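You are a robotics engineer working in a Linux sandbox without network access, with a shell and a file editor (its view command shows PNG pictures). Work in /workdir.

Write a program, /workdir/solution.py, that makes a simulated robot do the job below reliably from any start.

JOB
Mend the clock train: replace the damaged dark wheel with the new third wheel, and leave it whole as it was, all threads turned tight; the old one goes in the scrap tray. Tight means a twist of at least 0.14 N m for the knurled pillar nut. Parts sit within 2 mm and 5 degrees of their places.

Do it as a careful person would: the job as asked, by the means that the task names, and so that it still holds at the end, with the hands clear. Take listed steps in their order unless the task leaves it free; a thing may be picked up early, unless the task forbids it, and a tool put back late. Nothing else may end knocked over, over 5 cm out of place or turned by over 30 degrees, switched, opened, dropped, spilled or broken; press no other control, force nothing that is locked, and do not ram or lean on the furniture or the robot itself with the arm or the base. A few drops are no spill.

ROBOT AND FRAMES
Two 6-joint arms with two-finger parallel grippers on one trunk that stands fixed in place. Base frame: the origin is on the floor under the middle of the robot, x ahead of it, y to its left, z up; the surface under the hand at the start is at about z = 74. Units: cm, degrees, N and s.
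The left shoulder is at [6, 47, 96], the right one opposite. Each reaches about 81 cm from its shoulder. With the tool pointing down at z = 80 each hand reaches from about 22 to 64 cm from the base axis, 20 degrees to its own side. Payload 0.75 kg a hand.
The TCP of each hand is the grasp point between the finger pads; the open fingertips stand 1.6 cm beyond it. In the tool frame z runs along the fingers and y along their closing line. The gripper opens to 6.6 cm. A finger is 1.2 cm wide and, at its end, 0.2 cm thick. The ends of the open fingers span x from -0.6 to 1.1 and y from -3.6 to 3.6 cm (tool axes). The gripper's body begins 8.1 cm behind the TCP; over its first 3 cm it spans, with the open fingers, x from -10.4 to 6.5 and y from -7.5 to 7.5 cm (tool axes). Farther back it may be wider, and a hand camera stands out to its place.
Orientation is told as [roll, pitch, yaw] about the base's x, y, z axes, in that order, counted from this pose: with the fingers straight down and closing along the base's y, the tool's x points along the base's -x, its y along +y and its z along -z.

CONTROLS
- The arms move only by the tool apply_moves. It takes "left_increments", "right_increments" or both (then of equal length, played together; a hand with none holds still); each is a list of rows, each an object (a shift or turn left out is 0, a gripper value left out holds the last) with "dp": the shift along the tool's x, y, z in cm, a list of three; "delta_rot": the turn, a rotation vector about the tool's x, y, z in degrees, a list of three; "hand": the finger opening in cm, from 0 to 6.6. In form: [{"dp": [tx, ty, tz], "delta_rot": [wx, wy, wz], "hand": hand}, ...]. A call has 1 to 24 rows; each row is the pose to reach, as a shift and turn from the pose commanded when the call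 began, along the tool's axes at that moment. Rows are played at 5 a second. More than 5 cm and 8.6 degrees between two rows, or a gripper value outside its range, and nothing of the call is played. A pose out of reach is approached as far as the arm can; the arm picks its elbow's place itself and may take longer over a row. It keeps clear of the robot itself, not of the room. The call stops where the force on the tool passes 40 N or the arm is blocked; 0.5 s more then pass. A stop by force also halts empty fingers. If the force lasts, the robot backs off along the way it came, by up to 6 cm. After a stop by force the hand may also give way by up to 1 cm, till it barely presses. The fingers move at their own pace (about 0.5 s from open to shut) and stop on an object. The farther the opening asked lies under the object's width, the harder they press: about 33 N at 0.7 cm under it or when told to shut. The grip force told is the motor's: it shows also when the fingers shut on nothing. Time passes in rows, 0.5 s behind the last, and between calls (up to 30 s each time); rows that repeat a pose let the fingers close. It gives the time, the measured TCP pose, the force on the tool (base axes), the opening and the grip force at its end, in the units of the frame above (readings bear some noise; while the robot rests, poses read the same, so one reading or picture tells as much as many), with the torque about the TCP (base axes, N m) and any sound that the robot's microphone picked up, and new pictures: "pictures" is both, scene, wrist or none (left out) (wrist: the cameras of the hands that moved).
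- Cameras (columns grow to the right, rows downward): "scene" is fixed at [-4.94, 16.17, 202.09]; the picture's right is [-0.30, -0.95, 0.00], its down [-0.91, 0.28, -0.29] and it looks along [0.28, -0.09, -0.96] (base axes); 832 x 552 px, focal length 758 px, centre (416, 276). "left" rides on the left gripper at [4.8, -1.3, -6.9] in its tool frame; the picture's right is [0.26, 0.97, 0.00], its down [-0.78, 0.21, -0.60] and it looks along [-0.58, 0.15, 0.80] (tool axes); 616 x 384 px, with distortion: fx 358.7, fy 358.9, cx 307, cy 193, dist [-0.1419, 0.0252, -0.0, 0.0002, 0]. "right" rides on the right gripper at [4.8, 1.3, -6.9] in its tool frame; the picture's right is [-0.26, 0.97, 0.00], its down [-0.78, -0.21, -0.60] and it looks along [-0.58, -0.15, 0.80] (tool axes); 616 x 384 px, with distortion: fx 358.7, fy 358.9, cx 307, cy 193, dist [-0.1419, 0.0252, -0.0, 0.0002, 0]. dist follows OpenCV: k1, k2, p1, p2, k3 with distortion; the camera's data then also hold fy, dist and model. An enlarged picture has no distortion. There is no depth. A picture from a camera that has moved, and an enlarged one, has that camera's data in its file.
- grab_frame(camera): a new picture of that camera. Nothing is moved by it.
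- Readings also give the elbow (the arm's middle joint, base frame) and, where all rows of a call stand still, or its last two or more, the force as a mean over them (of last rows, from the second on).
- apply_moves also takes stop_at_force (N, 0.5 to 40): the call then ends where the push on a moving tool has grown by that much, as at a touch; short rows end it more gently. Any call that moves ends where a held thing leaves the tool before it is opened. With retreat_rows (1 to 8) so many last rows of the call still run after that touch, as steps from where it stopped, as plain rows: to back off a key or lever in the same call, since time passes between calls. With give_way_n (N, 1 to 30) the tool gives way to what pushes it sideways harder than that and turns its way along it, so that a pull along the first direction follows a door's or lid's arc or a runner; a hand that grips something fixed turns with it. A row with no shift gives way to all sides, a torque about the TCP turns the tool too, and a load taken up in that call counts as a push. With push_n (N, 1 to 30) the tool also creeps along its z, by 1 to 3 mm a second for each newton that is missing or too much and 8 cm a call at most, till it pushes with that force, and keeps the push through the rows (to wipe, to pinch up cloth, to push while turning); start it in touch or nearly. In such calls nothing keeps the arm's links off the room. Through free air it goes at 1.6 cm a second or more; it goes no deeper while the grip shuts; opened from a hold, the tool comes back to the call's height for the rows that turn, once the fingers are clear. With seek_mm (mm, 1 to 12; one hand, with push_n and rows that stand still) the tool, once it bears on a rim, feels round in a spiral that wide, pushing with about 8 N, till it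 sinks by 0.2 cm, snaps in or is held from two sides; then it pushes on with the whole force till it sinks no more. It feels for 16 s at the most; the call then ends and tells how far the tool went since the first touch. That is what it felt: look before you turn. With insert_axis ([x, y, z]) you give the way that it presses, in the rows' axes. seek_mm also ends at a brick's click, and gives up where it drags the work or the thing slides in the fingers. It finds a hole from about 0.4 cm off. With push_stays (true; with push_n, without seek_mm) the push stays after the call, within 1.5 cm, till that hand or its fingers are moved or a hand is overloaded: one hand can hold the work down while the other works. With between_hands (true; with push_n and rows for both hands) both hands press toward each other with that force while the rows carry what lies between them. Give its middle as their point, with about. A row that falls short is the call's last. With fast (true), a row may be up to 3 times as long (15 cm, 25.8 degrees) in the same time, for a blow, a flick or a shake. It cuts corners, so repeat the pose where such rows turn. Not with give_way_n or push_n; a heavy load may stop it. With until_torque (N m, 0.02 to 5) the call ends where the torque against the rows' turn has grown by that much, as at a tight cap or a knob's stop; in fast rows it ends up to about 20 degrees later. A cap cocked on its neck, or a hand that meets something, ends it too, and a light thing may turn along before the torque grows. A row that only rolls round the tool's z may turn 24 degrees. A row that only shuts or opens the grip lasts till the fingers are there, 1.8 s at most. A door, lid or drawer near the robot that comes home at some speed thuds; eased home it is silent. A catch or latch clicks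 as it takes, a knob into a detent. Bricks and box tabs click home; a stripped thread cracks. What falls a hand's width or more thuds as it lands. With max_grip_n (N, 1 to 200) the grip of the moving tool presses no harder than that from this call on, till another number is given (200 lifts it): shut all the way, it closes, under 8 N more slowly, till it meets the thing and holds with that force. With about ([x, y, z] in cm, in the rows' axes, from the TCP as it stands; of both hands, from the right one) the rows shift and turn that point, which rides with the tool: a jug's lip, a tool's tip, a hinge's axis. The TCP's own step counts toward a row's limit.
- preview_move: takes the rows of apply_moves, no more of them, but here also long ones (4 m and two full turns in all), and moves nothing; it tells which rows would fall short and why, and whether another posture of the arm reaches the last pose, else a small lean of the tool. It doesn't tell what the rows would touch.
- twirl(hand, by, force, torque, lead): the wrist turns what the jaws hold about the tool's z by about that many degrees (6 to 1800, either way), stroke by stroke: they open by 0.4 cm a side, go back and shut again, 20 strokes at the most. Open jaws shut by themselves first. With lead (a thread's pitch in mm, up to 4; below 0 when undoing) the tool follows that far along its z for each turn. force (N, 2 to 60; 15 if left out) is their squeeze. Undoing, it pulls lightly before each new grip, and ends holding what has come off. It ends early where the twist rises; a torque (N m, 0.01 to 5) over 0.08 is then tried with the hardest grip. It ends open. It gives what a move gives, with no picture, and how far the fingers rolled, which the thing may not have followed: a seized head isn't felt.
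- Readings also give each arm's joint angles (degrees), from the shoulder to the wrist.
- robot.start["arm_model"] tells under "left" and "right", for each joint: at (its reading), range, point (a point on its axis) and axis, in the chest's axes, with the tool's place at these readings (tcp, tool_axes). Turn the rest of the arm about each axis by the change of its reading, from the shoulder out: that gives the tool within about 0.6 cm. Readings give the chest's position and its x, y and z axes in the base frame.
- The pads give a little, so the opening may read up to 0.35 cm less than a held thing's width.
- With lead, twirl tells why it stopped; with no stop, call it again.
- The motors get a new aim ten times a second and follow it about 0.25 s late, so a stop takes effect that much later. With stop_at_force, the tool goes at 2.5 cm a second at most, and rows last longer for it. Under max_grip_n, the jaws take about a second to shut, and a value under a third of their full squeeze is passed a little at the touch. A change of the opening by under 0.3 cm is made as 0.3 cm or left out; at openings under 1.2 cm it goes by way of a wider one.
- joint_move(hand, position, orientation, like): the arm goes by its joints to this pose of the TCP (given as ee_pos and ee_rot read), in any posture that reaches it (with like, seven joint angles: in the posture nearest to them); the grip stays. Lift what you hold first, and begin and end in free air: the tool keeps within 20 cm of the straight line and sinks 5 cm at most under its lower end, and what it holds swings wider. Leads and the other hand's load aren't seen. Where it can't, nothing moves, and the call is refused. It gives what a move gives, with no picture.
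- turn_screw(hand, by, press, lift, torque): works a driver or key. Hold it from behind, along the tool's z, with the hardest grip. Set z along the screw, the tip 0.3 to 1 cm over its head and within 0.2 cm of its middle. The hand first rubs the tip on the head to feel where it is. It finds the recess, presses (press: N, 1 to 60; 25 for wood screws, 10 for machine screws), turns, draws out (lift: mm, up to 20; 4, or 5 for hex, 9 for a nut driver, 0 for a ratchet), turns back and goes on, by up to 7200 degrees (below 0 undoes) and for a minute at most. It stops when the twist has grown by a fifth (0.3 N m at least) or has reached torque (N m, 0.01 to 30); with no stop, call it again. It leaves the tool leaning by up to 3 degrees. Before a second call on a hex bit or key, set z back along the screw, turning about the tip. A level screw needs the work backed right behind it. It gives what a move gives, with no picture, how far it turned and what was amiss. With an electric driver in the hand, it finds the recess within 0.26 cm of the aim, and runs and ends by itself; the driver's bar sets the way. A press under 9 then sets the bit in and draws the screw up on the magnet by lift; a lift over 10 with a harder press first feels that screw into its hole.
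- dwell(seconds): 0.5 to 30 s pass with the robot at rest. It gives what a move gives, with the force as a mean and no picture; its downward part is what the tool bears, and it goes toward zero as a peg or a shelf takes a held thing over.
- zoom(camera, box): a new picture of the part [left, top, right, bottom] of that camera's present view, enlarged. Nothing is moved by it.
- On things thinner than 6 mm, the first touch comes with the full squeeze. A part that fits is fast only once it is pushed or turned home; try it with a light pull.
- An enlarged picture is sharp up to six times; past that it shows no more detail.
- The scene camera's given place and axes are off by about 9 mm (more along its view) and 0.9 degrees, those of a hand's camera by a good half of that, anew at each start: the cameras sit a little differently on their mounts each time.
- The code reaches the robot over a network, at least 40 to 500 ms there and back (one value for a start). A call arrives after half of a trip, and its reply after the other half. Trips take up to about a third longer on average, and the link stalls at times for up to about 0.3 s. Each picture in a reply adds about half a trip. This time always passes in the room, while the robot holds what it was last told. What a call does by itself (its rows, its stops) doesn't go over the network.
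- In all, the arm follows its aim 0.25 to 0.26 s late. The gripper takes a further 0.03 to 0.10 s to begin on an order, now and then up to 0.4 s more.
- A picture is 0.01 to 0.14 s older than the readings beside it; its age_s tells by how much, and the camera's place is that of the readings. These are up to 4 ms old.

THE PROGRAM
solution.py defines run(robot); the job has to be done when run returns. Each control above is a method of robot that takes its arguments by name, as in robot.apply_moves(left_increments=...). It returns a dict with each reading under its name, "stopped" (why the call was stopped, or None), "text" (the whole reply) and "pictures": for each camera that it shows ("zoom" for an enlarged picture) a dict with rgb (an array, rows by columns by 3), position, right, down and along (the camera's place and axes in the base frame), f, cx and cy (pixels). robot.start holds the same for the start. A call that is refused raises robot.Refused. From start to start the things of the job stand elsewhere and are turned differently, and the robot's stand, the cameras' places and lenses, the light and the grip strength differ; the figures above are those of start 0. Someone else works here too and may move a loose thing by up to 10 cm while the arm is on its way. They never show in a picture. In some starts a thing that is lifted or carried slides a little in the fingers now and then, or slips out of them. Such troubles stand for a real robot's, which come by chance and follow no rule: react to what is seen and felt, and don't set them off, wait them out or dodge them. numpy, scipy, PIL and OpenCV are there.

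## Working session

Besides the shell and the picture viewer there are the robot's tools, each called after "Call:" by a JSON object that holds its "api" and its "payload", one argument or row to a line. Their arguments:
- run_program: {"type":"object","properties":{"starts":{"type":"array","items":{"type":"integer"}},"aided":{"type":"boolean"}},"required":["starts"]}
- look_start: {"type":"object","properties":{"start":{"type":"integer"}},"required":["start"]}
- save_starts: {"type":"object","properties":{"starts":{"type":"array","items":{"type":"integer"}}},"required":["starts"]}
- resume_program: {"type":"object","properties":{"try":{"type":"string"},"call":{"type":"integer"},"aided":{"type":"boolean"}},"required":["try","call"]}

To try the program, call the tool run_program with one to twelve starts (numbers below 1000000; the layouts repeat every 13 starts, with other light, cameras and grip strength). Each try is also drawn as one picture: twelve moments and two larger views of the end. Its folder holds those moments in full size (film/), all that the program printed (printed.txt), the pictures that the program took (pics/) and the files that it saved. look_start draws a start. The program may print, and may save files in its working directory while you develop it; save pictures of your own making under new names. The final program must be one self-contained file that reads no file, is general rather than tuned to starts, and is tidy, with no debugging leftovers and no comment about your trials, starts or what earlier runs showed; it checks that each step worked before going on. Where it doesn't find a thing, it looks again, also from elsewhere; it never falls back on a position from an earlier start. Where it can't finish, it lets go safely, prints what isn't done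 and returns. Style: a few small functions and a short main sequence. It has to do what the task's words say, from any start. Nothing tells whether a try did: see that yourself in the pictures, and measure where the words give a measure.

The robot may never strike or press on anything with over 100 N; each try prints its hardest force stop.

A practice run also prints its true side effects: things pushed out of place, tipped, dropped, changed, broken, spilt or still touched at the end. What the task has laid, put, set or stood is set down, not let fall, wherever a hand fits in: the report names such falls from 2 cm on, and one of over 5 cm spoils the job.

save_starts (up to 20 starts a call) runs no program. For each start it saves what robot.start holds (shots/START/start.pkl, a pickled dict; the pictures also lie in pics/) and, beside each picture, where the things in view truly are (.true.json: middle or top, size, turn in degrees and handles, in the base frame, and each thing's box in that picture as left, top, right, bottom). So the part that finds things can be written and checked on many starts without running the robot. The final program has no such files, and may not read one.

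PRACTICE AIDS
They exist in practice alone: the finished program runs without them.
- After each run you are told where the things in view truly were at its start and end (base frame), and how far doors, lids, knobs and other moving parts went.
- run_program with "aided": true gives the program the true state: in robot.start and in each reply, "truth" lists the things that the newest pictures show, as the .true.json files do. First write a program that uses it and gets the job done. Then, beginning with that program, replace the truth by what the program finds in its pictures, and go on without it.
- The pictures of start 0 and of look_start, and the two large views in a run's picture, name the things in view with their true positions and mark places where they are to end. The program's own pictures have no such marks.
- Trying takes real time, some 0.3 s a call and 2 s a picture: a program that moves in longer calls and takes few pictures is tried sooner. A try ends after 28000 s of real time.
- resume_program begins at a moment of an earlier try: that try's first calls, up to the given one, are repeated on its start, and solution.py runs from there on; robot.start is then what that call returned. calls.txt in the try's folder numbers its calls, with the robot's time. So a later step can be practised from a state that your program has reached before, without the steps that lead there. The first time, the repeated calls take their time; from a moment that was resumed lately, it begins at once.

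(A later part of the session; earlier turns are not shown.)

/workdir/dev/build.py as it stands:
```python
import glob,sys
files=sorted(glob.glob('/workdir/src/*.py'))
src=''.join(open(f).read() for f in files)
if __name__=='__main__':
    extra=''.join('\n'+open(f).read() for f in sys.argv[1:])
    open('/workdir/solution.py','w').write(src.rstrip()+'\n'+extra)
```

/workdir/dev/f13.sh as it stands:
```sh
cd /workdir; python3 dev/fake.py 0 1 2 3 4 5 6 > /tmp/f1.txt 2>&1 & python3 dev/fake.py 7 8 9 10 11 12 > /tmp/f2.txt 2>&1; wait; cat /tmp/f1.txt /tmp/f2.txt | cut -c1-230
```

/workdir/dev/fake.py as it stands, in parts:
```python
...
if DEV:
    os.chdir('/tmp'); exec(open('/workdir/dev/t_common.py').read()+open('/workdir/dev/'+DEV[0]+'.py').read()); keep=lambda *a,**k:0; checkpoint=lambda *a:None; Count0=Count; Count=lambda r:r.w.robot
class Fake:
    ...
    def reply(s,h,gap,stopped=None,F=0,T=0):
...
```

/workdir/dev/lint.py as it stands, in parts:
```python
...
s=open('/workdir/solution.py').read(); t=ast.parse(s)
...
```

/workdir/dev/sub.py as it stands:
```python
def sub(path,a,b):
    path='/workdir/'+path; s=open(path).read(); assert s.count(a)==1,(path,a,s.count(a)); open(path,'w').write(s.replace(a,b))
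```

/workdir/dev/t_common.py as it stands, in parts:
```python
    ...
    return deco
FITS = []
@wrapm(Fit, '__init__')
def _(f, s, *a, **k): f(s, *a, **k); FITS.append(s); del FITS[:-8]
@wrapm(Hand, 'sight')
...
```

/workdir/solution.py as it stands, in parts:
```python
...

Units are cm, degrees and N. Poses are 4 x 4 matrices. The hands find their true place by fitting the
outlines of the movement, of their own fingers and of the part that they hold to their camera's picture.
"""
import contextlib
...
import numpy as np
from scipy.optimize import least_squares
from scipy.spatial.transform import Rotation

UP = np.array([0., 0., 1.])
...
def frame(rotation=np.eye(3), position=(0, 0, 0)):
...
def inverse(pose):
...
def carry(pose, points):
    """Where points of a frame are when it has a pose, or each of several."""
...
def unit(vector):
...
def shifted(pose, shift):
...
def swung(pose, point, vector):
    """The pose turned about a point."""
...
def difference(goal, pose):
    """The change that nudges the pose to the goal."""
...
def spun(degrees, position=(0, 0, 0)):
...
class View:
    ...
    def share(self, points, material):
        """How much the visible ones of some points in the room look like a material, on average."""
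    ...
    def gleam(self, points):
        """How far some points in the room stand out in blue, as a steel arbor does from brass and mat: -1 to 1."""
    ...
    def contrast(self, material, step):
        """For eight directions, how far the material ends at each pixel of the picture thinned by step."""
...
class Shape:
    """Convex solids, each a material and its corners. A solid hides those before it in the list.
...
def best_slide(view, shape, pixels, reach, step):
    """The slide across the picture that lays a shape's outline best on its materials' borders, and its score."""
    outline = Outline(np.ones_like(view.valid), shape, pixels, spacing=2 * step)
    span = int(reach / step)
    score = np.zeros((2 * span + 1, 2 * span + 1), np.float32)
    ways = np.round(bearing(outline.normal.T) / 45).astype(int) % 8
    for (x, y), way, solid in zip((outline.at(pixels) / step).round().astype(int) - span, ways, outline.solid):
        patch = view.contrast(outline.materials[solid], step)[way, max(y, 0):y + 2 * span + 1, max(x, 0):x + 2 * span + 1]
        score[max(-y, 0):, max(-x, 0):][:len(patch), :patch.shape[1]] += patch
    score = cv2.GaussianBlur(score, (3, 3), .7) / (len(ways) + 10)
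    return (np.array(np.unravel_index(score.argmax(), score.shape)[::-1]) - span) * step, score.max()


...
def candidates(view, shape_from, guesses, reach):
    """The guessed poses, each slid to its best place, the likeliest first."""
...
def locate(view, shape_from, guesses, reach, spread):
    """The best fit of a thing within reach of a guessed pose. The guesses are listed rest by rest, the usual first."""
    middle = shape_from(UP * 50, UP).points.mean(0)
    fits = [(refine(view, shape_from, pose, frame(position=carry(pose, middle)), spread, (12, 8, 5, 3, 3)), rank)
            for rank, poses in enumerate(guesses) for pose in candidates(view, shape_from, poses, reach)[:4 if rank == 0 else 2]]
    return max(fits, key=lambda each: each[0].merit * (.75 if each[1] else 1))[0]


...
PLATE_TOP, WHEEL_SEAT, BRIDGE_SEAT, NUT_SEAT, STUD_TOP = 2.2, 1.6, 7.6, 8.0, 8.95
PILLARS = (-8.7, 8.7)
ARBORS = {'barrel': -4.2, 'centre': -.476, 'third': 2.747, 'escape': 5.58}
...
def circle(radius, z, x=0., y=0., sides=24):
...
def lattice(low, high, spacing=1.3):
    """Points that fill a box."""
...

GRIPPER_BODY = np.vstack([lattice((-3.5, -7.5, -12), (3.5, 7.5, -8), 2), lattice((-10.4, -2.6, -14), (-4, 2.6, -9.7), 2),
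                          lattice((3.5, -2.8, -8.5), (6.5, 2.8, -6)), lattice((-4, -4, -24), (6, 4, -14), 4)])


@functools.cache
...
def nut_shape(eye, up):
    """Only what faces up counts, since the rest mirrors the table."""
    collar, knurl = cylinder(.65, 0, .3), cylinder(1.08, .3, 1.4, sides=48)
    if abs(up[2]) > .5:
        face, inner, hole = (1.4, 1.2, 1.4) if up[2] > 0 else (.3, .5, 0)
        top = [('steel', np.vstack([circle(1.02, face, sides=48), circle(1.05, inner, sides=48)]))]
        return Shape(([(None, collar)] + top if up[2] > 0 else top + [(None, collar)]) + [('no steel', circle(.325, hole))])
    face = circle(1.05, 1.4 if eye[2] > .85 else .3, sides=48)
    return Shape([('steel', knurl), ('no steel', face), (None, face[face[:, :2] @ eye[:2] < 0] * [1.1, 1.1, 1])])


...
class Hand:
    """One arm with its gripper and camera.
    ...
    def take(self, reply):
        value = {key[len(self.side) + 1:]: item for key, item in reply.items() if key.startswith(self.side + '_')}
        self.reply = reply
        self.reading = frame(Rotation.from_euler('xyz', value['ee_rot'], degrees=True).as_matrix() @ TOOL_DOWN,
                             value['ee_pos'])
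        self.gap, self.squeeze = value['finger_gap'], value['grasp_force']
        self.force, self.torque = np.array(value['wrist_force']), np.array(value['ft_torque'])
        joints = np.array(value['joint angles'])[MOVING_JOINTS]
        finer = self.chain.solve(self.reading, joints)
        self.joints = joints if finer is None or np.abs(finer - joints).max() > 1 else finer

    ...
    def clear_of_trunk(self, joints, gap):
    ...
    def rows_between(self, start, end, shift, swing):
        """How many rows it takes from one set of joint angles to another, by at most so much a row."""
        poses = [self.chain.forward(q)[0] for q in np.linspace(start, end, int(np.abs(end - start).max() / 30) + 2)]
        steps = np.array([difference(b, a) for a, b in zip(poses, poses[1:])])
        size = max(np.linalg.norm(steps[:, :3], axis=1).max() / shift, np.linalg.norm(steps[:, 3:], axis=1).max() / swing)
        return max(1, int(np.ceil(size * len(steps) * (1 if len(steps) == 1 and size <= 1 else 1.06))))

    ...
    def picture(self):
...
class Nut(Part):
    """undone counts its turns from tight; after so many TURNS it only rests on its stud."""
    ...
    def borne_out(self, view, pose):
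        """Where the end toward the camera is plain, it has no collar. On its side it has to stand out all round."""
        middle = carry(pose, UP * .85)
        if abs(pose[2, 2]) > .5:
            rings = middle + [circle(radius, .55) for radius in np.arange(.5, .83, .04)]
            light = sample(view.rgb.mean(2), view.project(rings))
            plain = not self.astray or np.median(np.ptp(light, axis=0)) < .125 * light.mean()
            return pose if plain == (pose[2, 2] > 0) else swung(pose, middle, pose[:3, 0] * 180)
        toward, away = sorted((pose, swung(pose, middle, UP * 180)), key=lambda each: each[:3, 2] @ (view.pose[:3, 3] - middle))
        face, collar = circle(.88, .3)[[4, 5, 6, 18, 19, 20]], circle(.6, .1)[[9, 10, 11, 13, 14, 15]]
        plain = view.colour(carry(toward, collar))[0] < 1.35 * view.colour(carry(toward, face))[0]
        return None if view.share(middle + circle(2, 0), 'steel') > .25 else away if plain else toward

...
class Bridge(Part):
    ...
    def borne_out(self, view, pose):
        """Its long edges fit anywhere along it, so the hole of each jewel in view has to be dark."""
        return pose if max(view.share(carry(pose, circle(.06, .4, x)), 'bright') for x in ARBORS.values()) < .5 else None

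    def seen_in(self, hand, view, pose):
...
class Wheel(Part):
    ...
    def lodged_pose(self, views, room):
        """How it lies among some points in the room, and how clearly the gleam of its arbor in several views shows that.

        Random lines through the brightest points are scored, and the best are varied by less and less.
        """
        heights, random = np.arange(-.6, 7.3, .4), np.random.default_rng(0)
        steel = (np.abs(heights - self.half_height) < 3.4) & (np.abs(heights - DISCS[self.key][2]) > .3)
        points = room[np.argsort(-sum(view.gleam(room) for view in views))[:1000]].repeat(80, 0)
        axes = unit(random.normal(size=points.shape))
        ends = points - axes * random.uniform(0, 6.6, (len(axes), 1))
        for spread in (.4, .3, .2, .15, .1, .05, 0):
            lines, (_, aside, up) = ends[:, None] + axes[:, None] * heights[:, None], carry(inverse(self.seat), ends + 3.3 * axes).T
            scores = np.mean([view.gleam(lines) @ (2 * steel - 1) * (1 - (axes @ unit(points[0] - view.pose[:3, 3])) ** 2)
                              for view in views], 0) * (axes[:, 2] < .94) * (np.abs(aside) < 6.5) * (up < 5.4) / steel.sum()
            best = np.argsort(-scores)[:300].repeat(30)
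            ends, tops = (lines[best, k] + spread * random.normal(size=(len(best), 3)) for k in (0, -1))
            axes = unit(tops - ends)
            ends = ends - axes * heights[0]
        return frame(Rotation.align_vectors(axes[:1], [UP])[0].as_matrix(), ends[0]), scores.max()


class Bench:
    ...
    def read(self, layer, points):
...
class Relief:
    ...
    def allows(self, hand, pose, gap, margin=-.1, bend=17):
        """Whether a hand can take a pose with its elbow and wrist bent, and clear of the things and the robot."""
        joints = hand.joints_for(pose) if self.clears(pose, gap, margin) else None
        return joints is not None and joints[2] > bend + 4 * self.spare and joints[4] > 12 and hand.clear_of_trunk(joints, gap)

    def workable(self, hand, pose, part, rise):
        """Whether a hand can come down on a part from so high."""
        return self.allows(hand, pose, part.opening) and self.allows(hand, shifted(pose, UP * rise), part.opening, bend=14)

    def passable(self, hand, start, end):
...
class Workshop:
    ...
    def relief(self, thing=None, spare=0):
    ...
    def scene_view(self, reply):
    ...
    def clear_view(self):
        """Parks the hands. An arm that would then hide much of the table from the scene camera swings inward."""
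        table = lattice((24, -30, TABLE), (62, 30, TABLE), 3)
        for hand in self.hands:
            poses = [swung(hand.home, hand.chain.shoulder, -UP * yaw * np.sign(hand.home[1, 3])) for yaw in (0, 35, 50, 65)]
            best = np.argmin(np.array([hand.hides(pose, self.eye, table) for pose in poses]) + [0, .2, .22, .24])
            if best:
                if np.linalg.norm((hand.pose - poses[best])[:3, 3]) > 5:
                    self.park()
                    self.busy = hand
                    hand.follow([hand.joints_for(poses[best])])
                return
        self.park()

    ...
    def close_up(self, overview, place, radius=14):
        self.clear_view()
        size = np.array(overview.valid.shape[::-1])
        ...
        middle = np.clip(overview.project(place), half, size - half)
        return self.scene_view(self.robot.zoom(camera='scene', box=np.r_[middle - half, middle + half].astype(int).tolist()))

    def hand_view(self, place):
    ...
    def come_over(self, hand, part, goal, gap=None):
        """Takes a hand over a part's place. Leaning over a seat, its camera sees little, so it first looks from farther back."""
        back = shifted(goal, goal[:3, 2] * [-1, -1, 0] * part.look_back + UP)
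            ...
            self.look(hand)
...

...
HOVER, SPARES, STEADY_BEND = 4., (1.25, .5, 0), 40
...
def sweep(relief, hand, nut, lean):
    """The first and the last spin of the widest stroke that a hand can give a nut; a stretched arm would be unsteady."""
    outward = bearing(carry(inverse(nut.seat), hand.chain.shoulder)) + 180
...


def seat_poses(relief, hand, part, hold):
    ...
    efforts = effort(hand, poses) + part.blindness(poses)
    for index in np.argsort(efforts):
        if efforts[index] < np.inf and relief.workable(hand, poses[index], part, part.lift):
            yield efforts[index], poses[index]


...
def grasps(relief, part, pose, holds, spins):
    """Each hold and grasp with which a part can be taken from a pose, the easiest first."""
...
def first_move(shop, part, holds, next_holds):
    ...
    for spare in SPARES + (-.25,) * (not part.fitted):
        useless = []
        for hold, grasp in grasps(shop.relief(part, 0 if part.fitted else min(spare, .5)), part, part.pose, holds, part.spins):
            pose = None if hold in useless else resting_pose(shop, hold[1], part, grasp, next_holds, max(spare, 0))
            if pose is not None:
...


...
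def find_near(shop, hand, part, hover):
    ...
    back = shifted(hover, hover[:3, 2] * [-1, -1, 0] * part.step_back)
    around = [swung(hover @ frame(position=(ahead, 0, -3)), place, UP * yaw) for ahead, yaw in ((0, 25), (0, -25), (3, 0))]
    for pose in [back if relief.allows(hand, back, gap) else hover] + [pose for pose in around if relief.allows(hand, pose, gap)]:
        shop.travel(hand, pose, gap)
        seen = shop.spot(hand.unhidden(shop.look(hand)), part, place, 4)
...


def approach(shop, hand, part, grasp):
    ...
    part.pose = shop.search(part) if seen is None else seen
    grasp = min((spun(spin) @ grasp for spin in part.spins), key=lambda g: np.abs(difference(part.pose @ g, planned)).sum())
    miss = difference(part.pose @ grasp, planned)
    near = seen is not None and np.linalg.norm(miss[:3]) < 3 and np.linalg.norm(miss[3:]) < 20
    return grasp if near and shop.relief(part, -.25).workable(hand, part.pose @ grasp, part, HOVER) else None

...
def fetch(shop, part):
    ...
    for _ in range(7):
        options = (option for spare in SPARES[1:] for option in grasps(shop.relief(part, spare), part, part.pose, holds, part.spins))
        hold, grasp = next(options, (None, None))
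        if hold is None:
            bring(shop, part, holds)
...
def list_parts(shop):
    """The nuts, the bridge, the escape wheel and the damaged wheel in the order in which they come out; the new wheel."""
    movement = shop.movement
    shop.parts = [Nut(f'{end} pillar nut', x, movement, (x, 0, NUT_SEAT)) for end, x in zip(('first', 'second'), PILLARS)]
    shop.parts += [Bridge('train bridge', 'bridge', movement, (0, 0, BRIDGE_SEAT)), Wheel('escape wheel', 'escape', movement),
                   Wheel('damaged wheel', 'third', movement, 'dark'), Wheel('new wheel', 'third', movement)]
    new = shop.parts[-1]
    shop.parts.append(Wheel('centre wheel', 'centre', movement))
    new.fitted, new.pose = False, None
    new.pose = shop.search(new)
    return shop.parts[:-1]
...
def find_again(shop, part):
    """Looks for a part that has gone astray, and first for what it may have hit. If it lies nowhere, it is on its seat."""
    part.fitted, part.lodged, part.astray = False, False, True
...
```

```bash
cd /workdir; cat > /tmp/e.py <<'E'
exec(open('dev/sub.py').read())
G,V,P,H,B,W,L,S,M=['src/%s.py'%n for n in '10_geom 20_vision 30_shapes 40_hand 50_bench 60_workshop 70_plan 80_steps 90_main'.split()]
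sub(G,'from scipy.optimize import least_squares\n','')
sub(V,'''        patch = view.contrast(outline.materials[solid], step)[way, max(y, 0):y + 2 * span + 1, max(x, 0):x + 2 * span + 1]
''','''        contrast = view.contrast(outline.materials[solid], step)[way]
        patch = contrast[max(y, 0):y + 2 * span + 1, max(x, 0):x + 2 * span + 1]
''')
sub(V,'''            for rank, poses in enumerate(guesses) for pose in candidates(view, shape_from, poses, reach)[:4 if rank == 0 else 2]]
''','''            for rank, poses in enumerate(guesses)
            for pose in candidates(view, shape_from, poses, reach)[:2 if rank else 4]]
''')
sub(P,'''GRIPPER_BODY = np.vstack([lattice((-3.5, -7.5, -12), (3.5, 7.5, -8), 2), lattice((-10.4, -2.6, -14), (-4, 2.6, -9.7), 2),
                          lattice((3.5, -2.8, -8.5), (6.5, 2.8, -6)), lattice((-4, -4, -24), (6, 4, -14), 4)])
''','''GRIPPER_BODY = np.vstack([
    lattice((-3.5, -7.5, -12), (3.5, 7.5, -8), 2), lattice((-10.4, -2.6, -14), (-4, 2.6, -9.7), 2),
    lattice((3.5, -2.8, -8.5), (6.5, 2.8, -6)), lattice((-4, -4, -24), (6, 4, -14), 4)])
''')
sub(P,'''        return Shape(([(None, collar)] + top if up[2] > 0 else top + [(None, collar)]) + [('no steel', circle(.325, hole))])
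''','''        body = [(None, collar)] + top if up[2] > 0 else top + [(None, collar)]
        return Shape(body + [('no steel', circle(.325, hole))])
''')
sub(H,'''        size = max(np.linalg.norm(steps[:, :3], axis=1).max() / shift, np.linalg.norm(steps[:, 3:], axis=1).max() / swing)
''','''        size = np.max(np.linalg.norm(steps.reshape(-1, 2, 3), axis=2) / [shift, swing])
''')
sub(H,'''        self.gap, self.squeeze = value['finger_gap'], value['grasp_force']
        self.force, self.torque = np.array(value['wrist_force']), np.array(value['ft_torque'])
''','''        self.gap, self.squeeze, self.force = value['finger_gap'], value['grasp_force'], np.array(value['wrist_force'])
''')
sub('dev/t_common.py','FITS = []\n','''FITS = []
Hand.torque = property(lambda h: np.array(h.reply[h.side + '_ft_torque']))
''')
sub(B,'''        toward, away = sorted((pose, swung(pose, middle, UP * 180)), key=lambda each: each[:3, 2] @ (view.pose[:3, 3] - middle))
''','''        to_eye = view.pose[:3, 3] - middle
        toward, away = sorted((pose, swung(pose, middle, UP * 180)), key=lambda each: each[:3, 2] @ to_eye)
''')
sub(B,'''        return pose if max(view.share(carry(pose, circle(.06, .4, x)), 'bright') for x in ARBORS.values()) < .5 else None
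''','''        holes = [carry(pose, circle(.06, .4, x)) for x in ARBORS.values()]
        return pose if all(view.share(hole, 'bright') < .5 for hole in holes) else None
''')
sub(B,'''        """How it lies among some points in the room, and how clearly the gleam of its arbor in several views shows that.
''','''        """How it lies among some points in the room, and how clearly its arbor's gleam in several views shows that.
''')
sub(B,'''            lines, (_, aside, up) = ends[:, None] + axes[:, None] * heights[:, None], carry(inverse(self.seat), ends + 3.3 * axes).T
            scores = np.mean([view.gleam(lines) @ (2 * steel - 1) * (1 - (axes @ unit(points[0] - view.pose[:3, 3])) ** 2)
                              for view in views], 0) * (axes[:, 2] < .94) * (np.abs(aside) < 6.5) * (up < 5.4) / steel.sum()
''','''            lines = ends[:, None] + axes[:, None] * heights[:, None]
            _, aside, up = carry(inverse(self.seat), ends + self.half_height * axes).T
            broadside = [1 - (axes @ unit(points[0] - view.pose[:3, 3])) ** 2 for view in views]
            scores = np.mean(np.array([view.gleam(lines) @ (2 * steel - 1) for view in views]) * broadside, 0)
            scores *= (axes[:, 2] < .94) * (np.abs(aside) < 6.5) * (up < 5.4) / steel.sum()
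''')
sub(B,'''        return joints is not None and joints[2] > bend + 4 * self.spare and joints[4] > 12 and hand.clear_of_trunk(joints, gap)
''','''        bent = joints is not None and joints[2] > bend + 4 * self.spare and joints[4] > 12
        return bent and hand.clear_of_trunk(joints, gap)
''')
sub(B,'''        return self.allows(hand, pose, part.opening) and self.allows(hand, shifted(pose, UP * rise), part.opening, bend=14)
''','''        above = shifted(pose, UP * rise)
        return self.allows(hand, pose, part.opening) and self.allows(hand, above, part.opening, bend=14)
''')
sub(W,'''            poses = [swung(hand.home, hand.chain.shoulder, -UP * yaw * np.sign(hand.home[1, 3])) for yaw in (0, 35, 50, 65)]
''','''            inward = -UP * np.sign(hand.home[1, 3])
            poses = [swung(hand.home, hand.chain.shoulder, inward * yaw) for yaw in (0, 35, 50, 65)]
''')
sub(W,'''        return self.scene_view(self.robot.zoom(camera='scene', box=np.r_[middle - half, middle + half].astype(int).tolist()))
''','''        box = np.r_[middle - half, middle + half].astype(int).tolist()
        return self.scene_view(self.robot.zoom(camera='scene', box=box))
''')
sub(W,'''"""Takes a hand over a part's place. Leaning over a seat, its camera sees little, so it first looks from farther back."""''','''"""Takes a hand over a part's seat. Leaning there, its camera sees little, so it first looks from behind."""''')
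sub(L,'''"""The first and the last spin of the widest stroke that a hand can give a nut; a stretched arm would be unsteady."""''','''"""The first and the last spin of the widest stroke that a hand can give a nut with its arm steady."""''')
sub(L,'''    for index in np.argsort(efforts):
        hold, grasp = options[index]
        if efforts[index] < np.inf and relief.workable(hold[1], pose @ grasp, part, part.lift if part.fitted and pose is part.pose else HOVER):
''','''    rise = part.lift if part.fitted and pose is part.pose else HOVER
    for index in np.argsort(efforts):
        hold, grasp = options[index]
        if efforts[index] < np.inf and relief.workable(hold[1], pose @ grasp, part, rise):
''')
sub(L,'''        useless = []
        for hold, grasp in grasps(shop.relief(part, 0 if part.fitted else min(spare, .5)), part, part.pose, holds, part.spins):
''','''        relief, useless = shop.relief(part, 0 if part.fitted else min(spare, .5)), []
        for hold, grasp in grasps(relief, part, part.pose, holds, part.spins):
''')
sub(S,'''    around = [swung(hover @ frame(position=(ahead, 0, -3)), place, UP * yaw) for ahead, yaw in ((0, 25), (0, -25), (3, 0))]
    for pose in [back if relief.allows(hand, back, gap) else hover] + [pose for pose in around if relief.allows(hand, pose, gap)]:
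''','''    around = [swung(hover @ frame(position=(x, 0, -3)), place, UP * yaw) for x, yaw in ((0, 25), (0, -25), (3, 0))]
    around = [pose for pose in around if relief.allows(hand, pose, gap)]
    for pose in [back if relief.allows(hand, back, gap) else hover] + around:
''')
sub(S,'''    grasp = min((spun(spin) @ grasp for spin in part.spins), key=lambda g: np.abs(difference(part.pose @ g, planned)).sum())
''','''    grasp = min((spun(spin) @ grasp for spin in part.spins),
                key=lambda each: np.abs(difference(part.pose @ each, planned)).sum())
''')
sub(S,'''        options = (option for spare in SPARES[1:] for option in grasps(shop.relief(part, spare), part, part.pose, holds, part.spins))
''','''        options = (option for spare in SPARES[1:]
                   for option in grasps(shop.relief(part, spare), part, part.pose, holds, part.spins))
''')
sub(M,'''    """The nuts, the bridge, the escape wheel and the damaged wheel in the order in which they come out; the new wheel."""
    movement = shop.movement
    shop.parts = [Nut(f'{end} pillar nut', x, movement, (x, 0, NUT_SEAT)) for end, x in zip(('first', 'second'), PILLARS)]
    shop.parts += [Bridge('train bridge', 'bridge', movement, (0, 0, BRIDGE_SEAT)), Wheel('escape wheel', 'escape', movement),
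                   Wheel('damaged wheel', 'third', movement, 'dark'), Wheel('new wheel', 'third', movement)]
    new = shop.parts[-1]
    shop.parts.append(Wheel('centre wheel', 'centre', movement))
    new.fitted, new.pose = False, None
''','''    """The parts that have to come out, in their order, and the new wheel, which is looked for."""
    movement = shop.movement
    new = Wheel('new wheel', 'third', movement)
    shop.parts = [Nut('first pillar nut', PILLARS[0], movement, (PILLARS[0], 0, NUT_SEAT)),
                  Nut('second pillar nut', PILLARS[1], movement, (PILLARS[1], 0, NUT_SEAT)),
                  Bridge('train bridge', 'bridge', movement, (0, 0, BRIDGE_SEAT)),
                  Wheel('escape wheel', 'escape', movement), Wheel('damaged wheel', 'third', movement, 'dark'),
                  new, Wheel('centre wheel', 'centre', movement)]
    new.fitted, new.pose = False, None
''')
sub(M,'''"""Looks for a part that has gone astray, and first for what it may have hit. If it lies nowhere, it is on its seat."""''','''"""Looks for what a stray part may have hit, then for the part. If it lies nowhere, it is on its seat."""''')
sub(G,'''Units are cm, degrees and N. Poses are 4 x 4 matrices. The hands find their true place by fitting the
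outlines of the movement, of their own fingers and of the part that they hold to their camera's picture.
''','''Both pillar nuts, the bridge and the escape wheel, which overlaps the third wheel, are laid on the mat. The
damaged wheel goes into the scrap tray, the new one into its place, and the rest is put back in reverse order.

Units are cm, degrees and N. Poses are 4 x 4 matrices. The hands find their true place by fitting the
outlines of the movement, of their own fingers and of the part that they hold to their camera's picture.
''')
E
python3 /tmp/e.py; python3 dev/build.py; python3 dev/lint.py | tail -3; bash dev/f13.sh | cut -c1-60; grep -n -i "start\b\|trial\|tried\|debug\|run " solution.py | cut -c1-130
```

```text
   shape ['up']
2123 lines; over 120: []
[] ["print(f'The {nut.name} is turned as far as the pads hold, but its twist is not confirmed.')", "print(f'Trying again: {trouble}.')", 'print(f\'Stopped: {trouble}. Not done: {", ".join(undone) or "park the hand"}.\')']
0 sim 646 calls 277 cpu 15 l85(-24,-12,-142) r91(16,-12,148)
1 sim 610 calls 259 cpu 14 l85(-17,10,-144) r90(16,10,-166) 
2 sim 791 calls 358 cpu 12 r172(-2,-13,-34) r84(17,-15,-136)
3 sim 748 calls 338 cpu 11 r157(-4,-13,-40) r85(16,9,-168) r
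4 sim 614 calls 261 cpu 14 l84(-16,9,-131) r89(17,-9,-152) l
5 sim 599 calls 258 cpu 14 l86(-18,10,-150) r91(17,-12,156) 
6 sim 613 calls 260 cpu 15 l85(-19,11,-159) r90(17,10,-168) 
7 sim 715 calls 304 cpu 14 r144(13,-10,-68) r84(20,-10,-150)
8 sim 763 calls 322 cpu 14 r143(-10,-12,-54) r85(16,-14,178)
9 sim 742 calls 315 cpu 12 r158(15,-9,-65) r84(21,-8,-153) r
10 sim 783 calls 356 cpu 12 r173(-3,-13,-36) r84(17,-14,-139
11 sim 664 calls 275 cpu 16 l83(-17,-14,-116) r90(17,9,178) 
12 sim 631 calls 273 cpu 15 l85(-21,10,-144) r91(22,9,133) l
282:        run = np.r_[0, np.cumsum(np.linalg.norm(own[second] - own[first], axis=1))]
331:    def __init__(self, terms, spread, start=None, reaches=(10, 6, 3, 3)):
333:        self.x = np.zeros(len(spread)) if start is None else np.array(start, float)
410:    fits = [refine(view, shape_from, start, pads, [.3, .05, .3, 1.2, 8, 1.2], (14, 9, 5, 3, 3)) for start in starts]
559:    def __init__(self, start, side):
560:        model = start['arm_model'][side]
561:        chest = frame(np.array(start['chest axes']).T, start['chest position'])
624:        self.chain = Chain(robot.start, side)
627:        self.take(robot.start)
630:        self.mount = inverse(self.reading) @ View(robot.start['pictures'][side]).pose
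715:        rows, start = [], self.aim
717:            count = self.rows_between(start, aim, *((13, 25.4) if fast else (4.6, 8.2)))
718:            rows += list(np.linspace(start, aim, count + 1)[1:])
719:            start = aim
736:    def rows_between(self, start, end, shift, swing):
738:        poses = [self.chain.forward(q)[0] for q in np.linspace(start, end, int(np.abs(end - start).max() / 30) + 2)]
779:    def straight(self, start, goal, joints):
781:        way, path = difference(goal, start), [joints]
784:            path.append(self.joints_for(nudged(start, way * share), path[-1]))
853:        views = [View(self.robot.start['pictures'][self.side], self.gains), latest]
855:        trials = []
860:                trials.append((score, given[:3, 2] * depth - given[:3, :2] @ slide / view.f * points[0, 2]))
863:                for _, shift in sorted(trials, key=lambda trial: -trial[0])[:4]]
883:                start = difference(swung(turned, camera[:3, 3], swing), pose)
884:                fits.append(Fit(terms, spread + [.2, .2, .2, .7, .7, .7], start, (20, 12, 8, 5, 3, 3)))
1230:    def passable(self, hand, start, end):
1234:                   and hand.clear_of_trunk(joints, hand.gap) for joints in np.linspace(start, end, 25)[1:-1])
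1245:        self.eye, self.camera_fix, self.gains = robot.start['pictures']['scene']['position'], np.eye(4), np.ones(3)
1387:            guesses, tried = [pose for place in places for poses in thing.guesses(place) for pose in poses], []
1390:                if len(tried) < len(places) + 1 and all(np.linalg.norm(place - other) > 3 for other in tried):
1391:                    tried.append(place)
1930:    def swing(self, start, by, climb, gap, pace=None, **options):
1934:            pose = shifted(swung(start, self.nut.seat[:3, 3], UP * by * share), UP * climb * share)
1969:        start = shifted(self.pose(first) @ frame(position=self.offset() * [1, 0, 1]), -UP * press)
1970:        done = self.swing(start, spin - first, (spin - first) / 360 * nut.PITCH, gap, **options)
1980:        hand, nut, start = self.hand, self.nut, self.hand.pose
1982:            hand.line(shifted(start, UP * pull), speed=.7, free=False)
1983:            risen = carry(hand.pose - start, FINGERTIP)[2]
1993:        hand.line(start, free=False)
```

```bash
cd /workdir; python3 dev/build.py; cp solution.py /tmp/final_053.py; cp -r src /tmp/src_053
tail -5 solution.py
```

```text
    except (Failed, robot.Refused) as trouble:
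        print(f'Stopped: {trouble}. Not done: {", ".join(undone) or "park the hand"}.')
        with contextlib.suppress(Failed, robot.Refused):
            free_hand(shop)
            shop.park()
```

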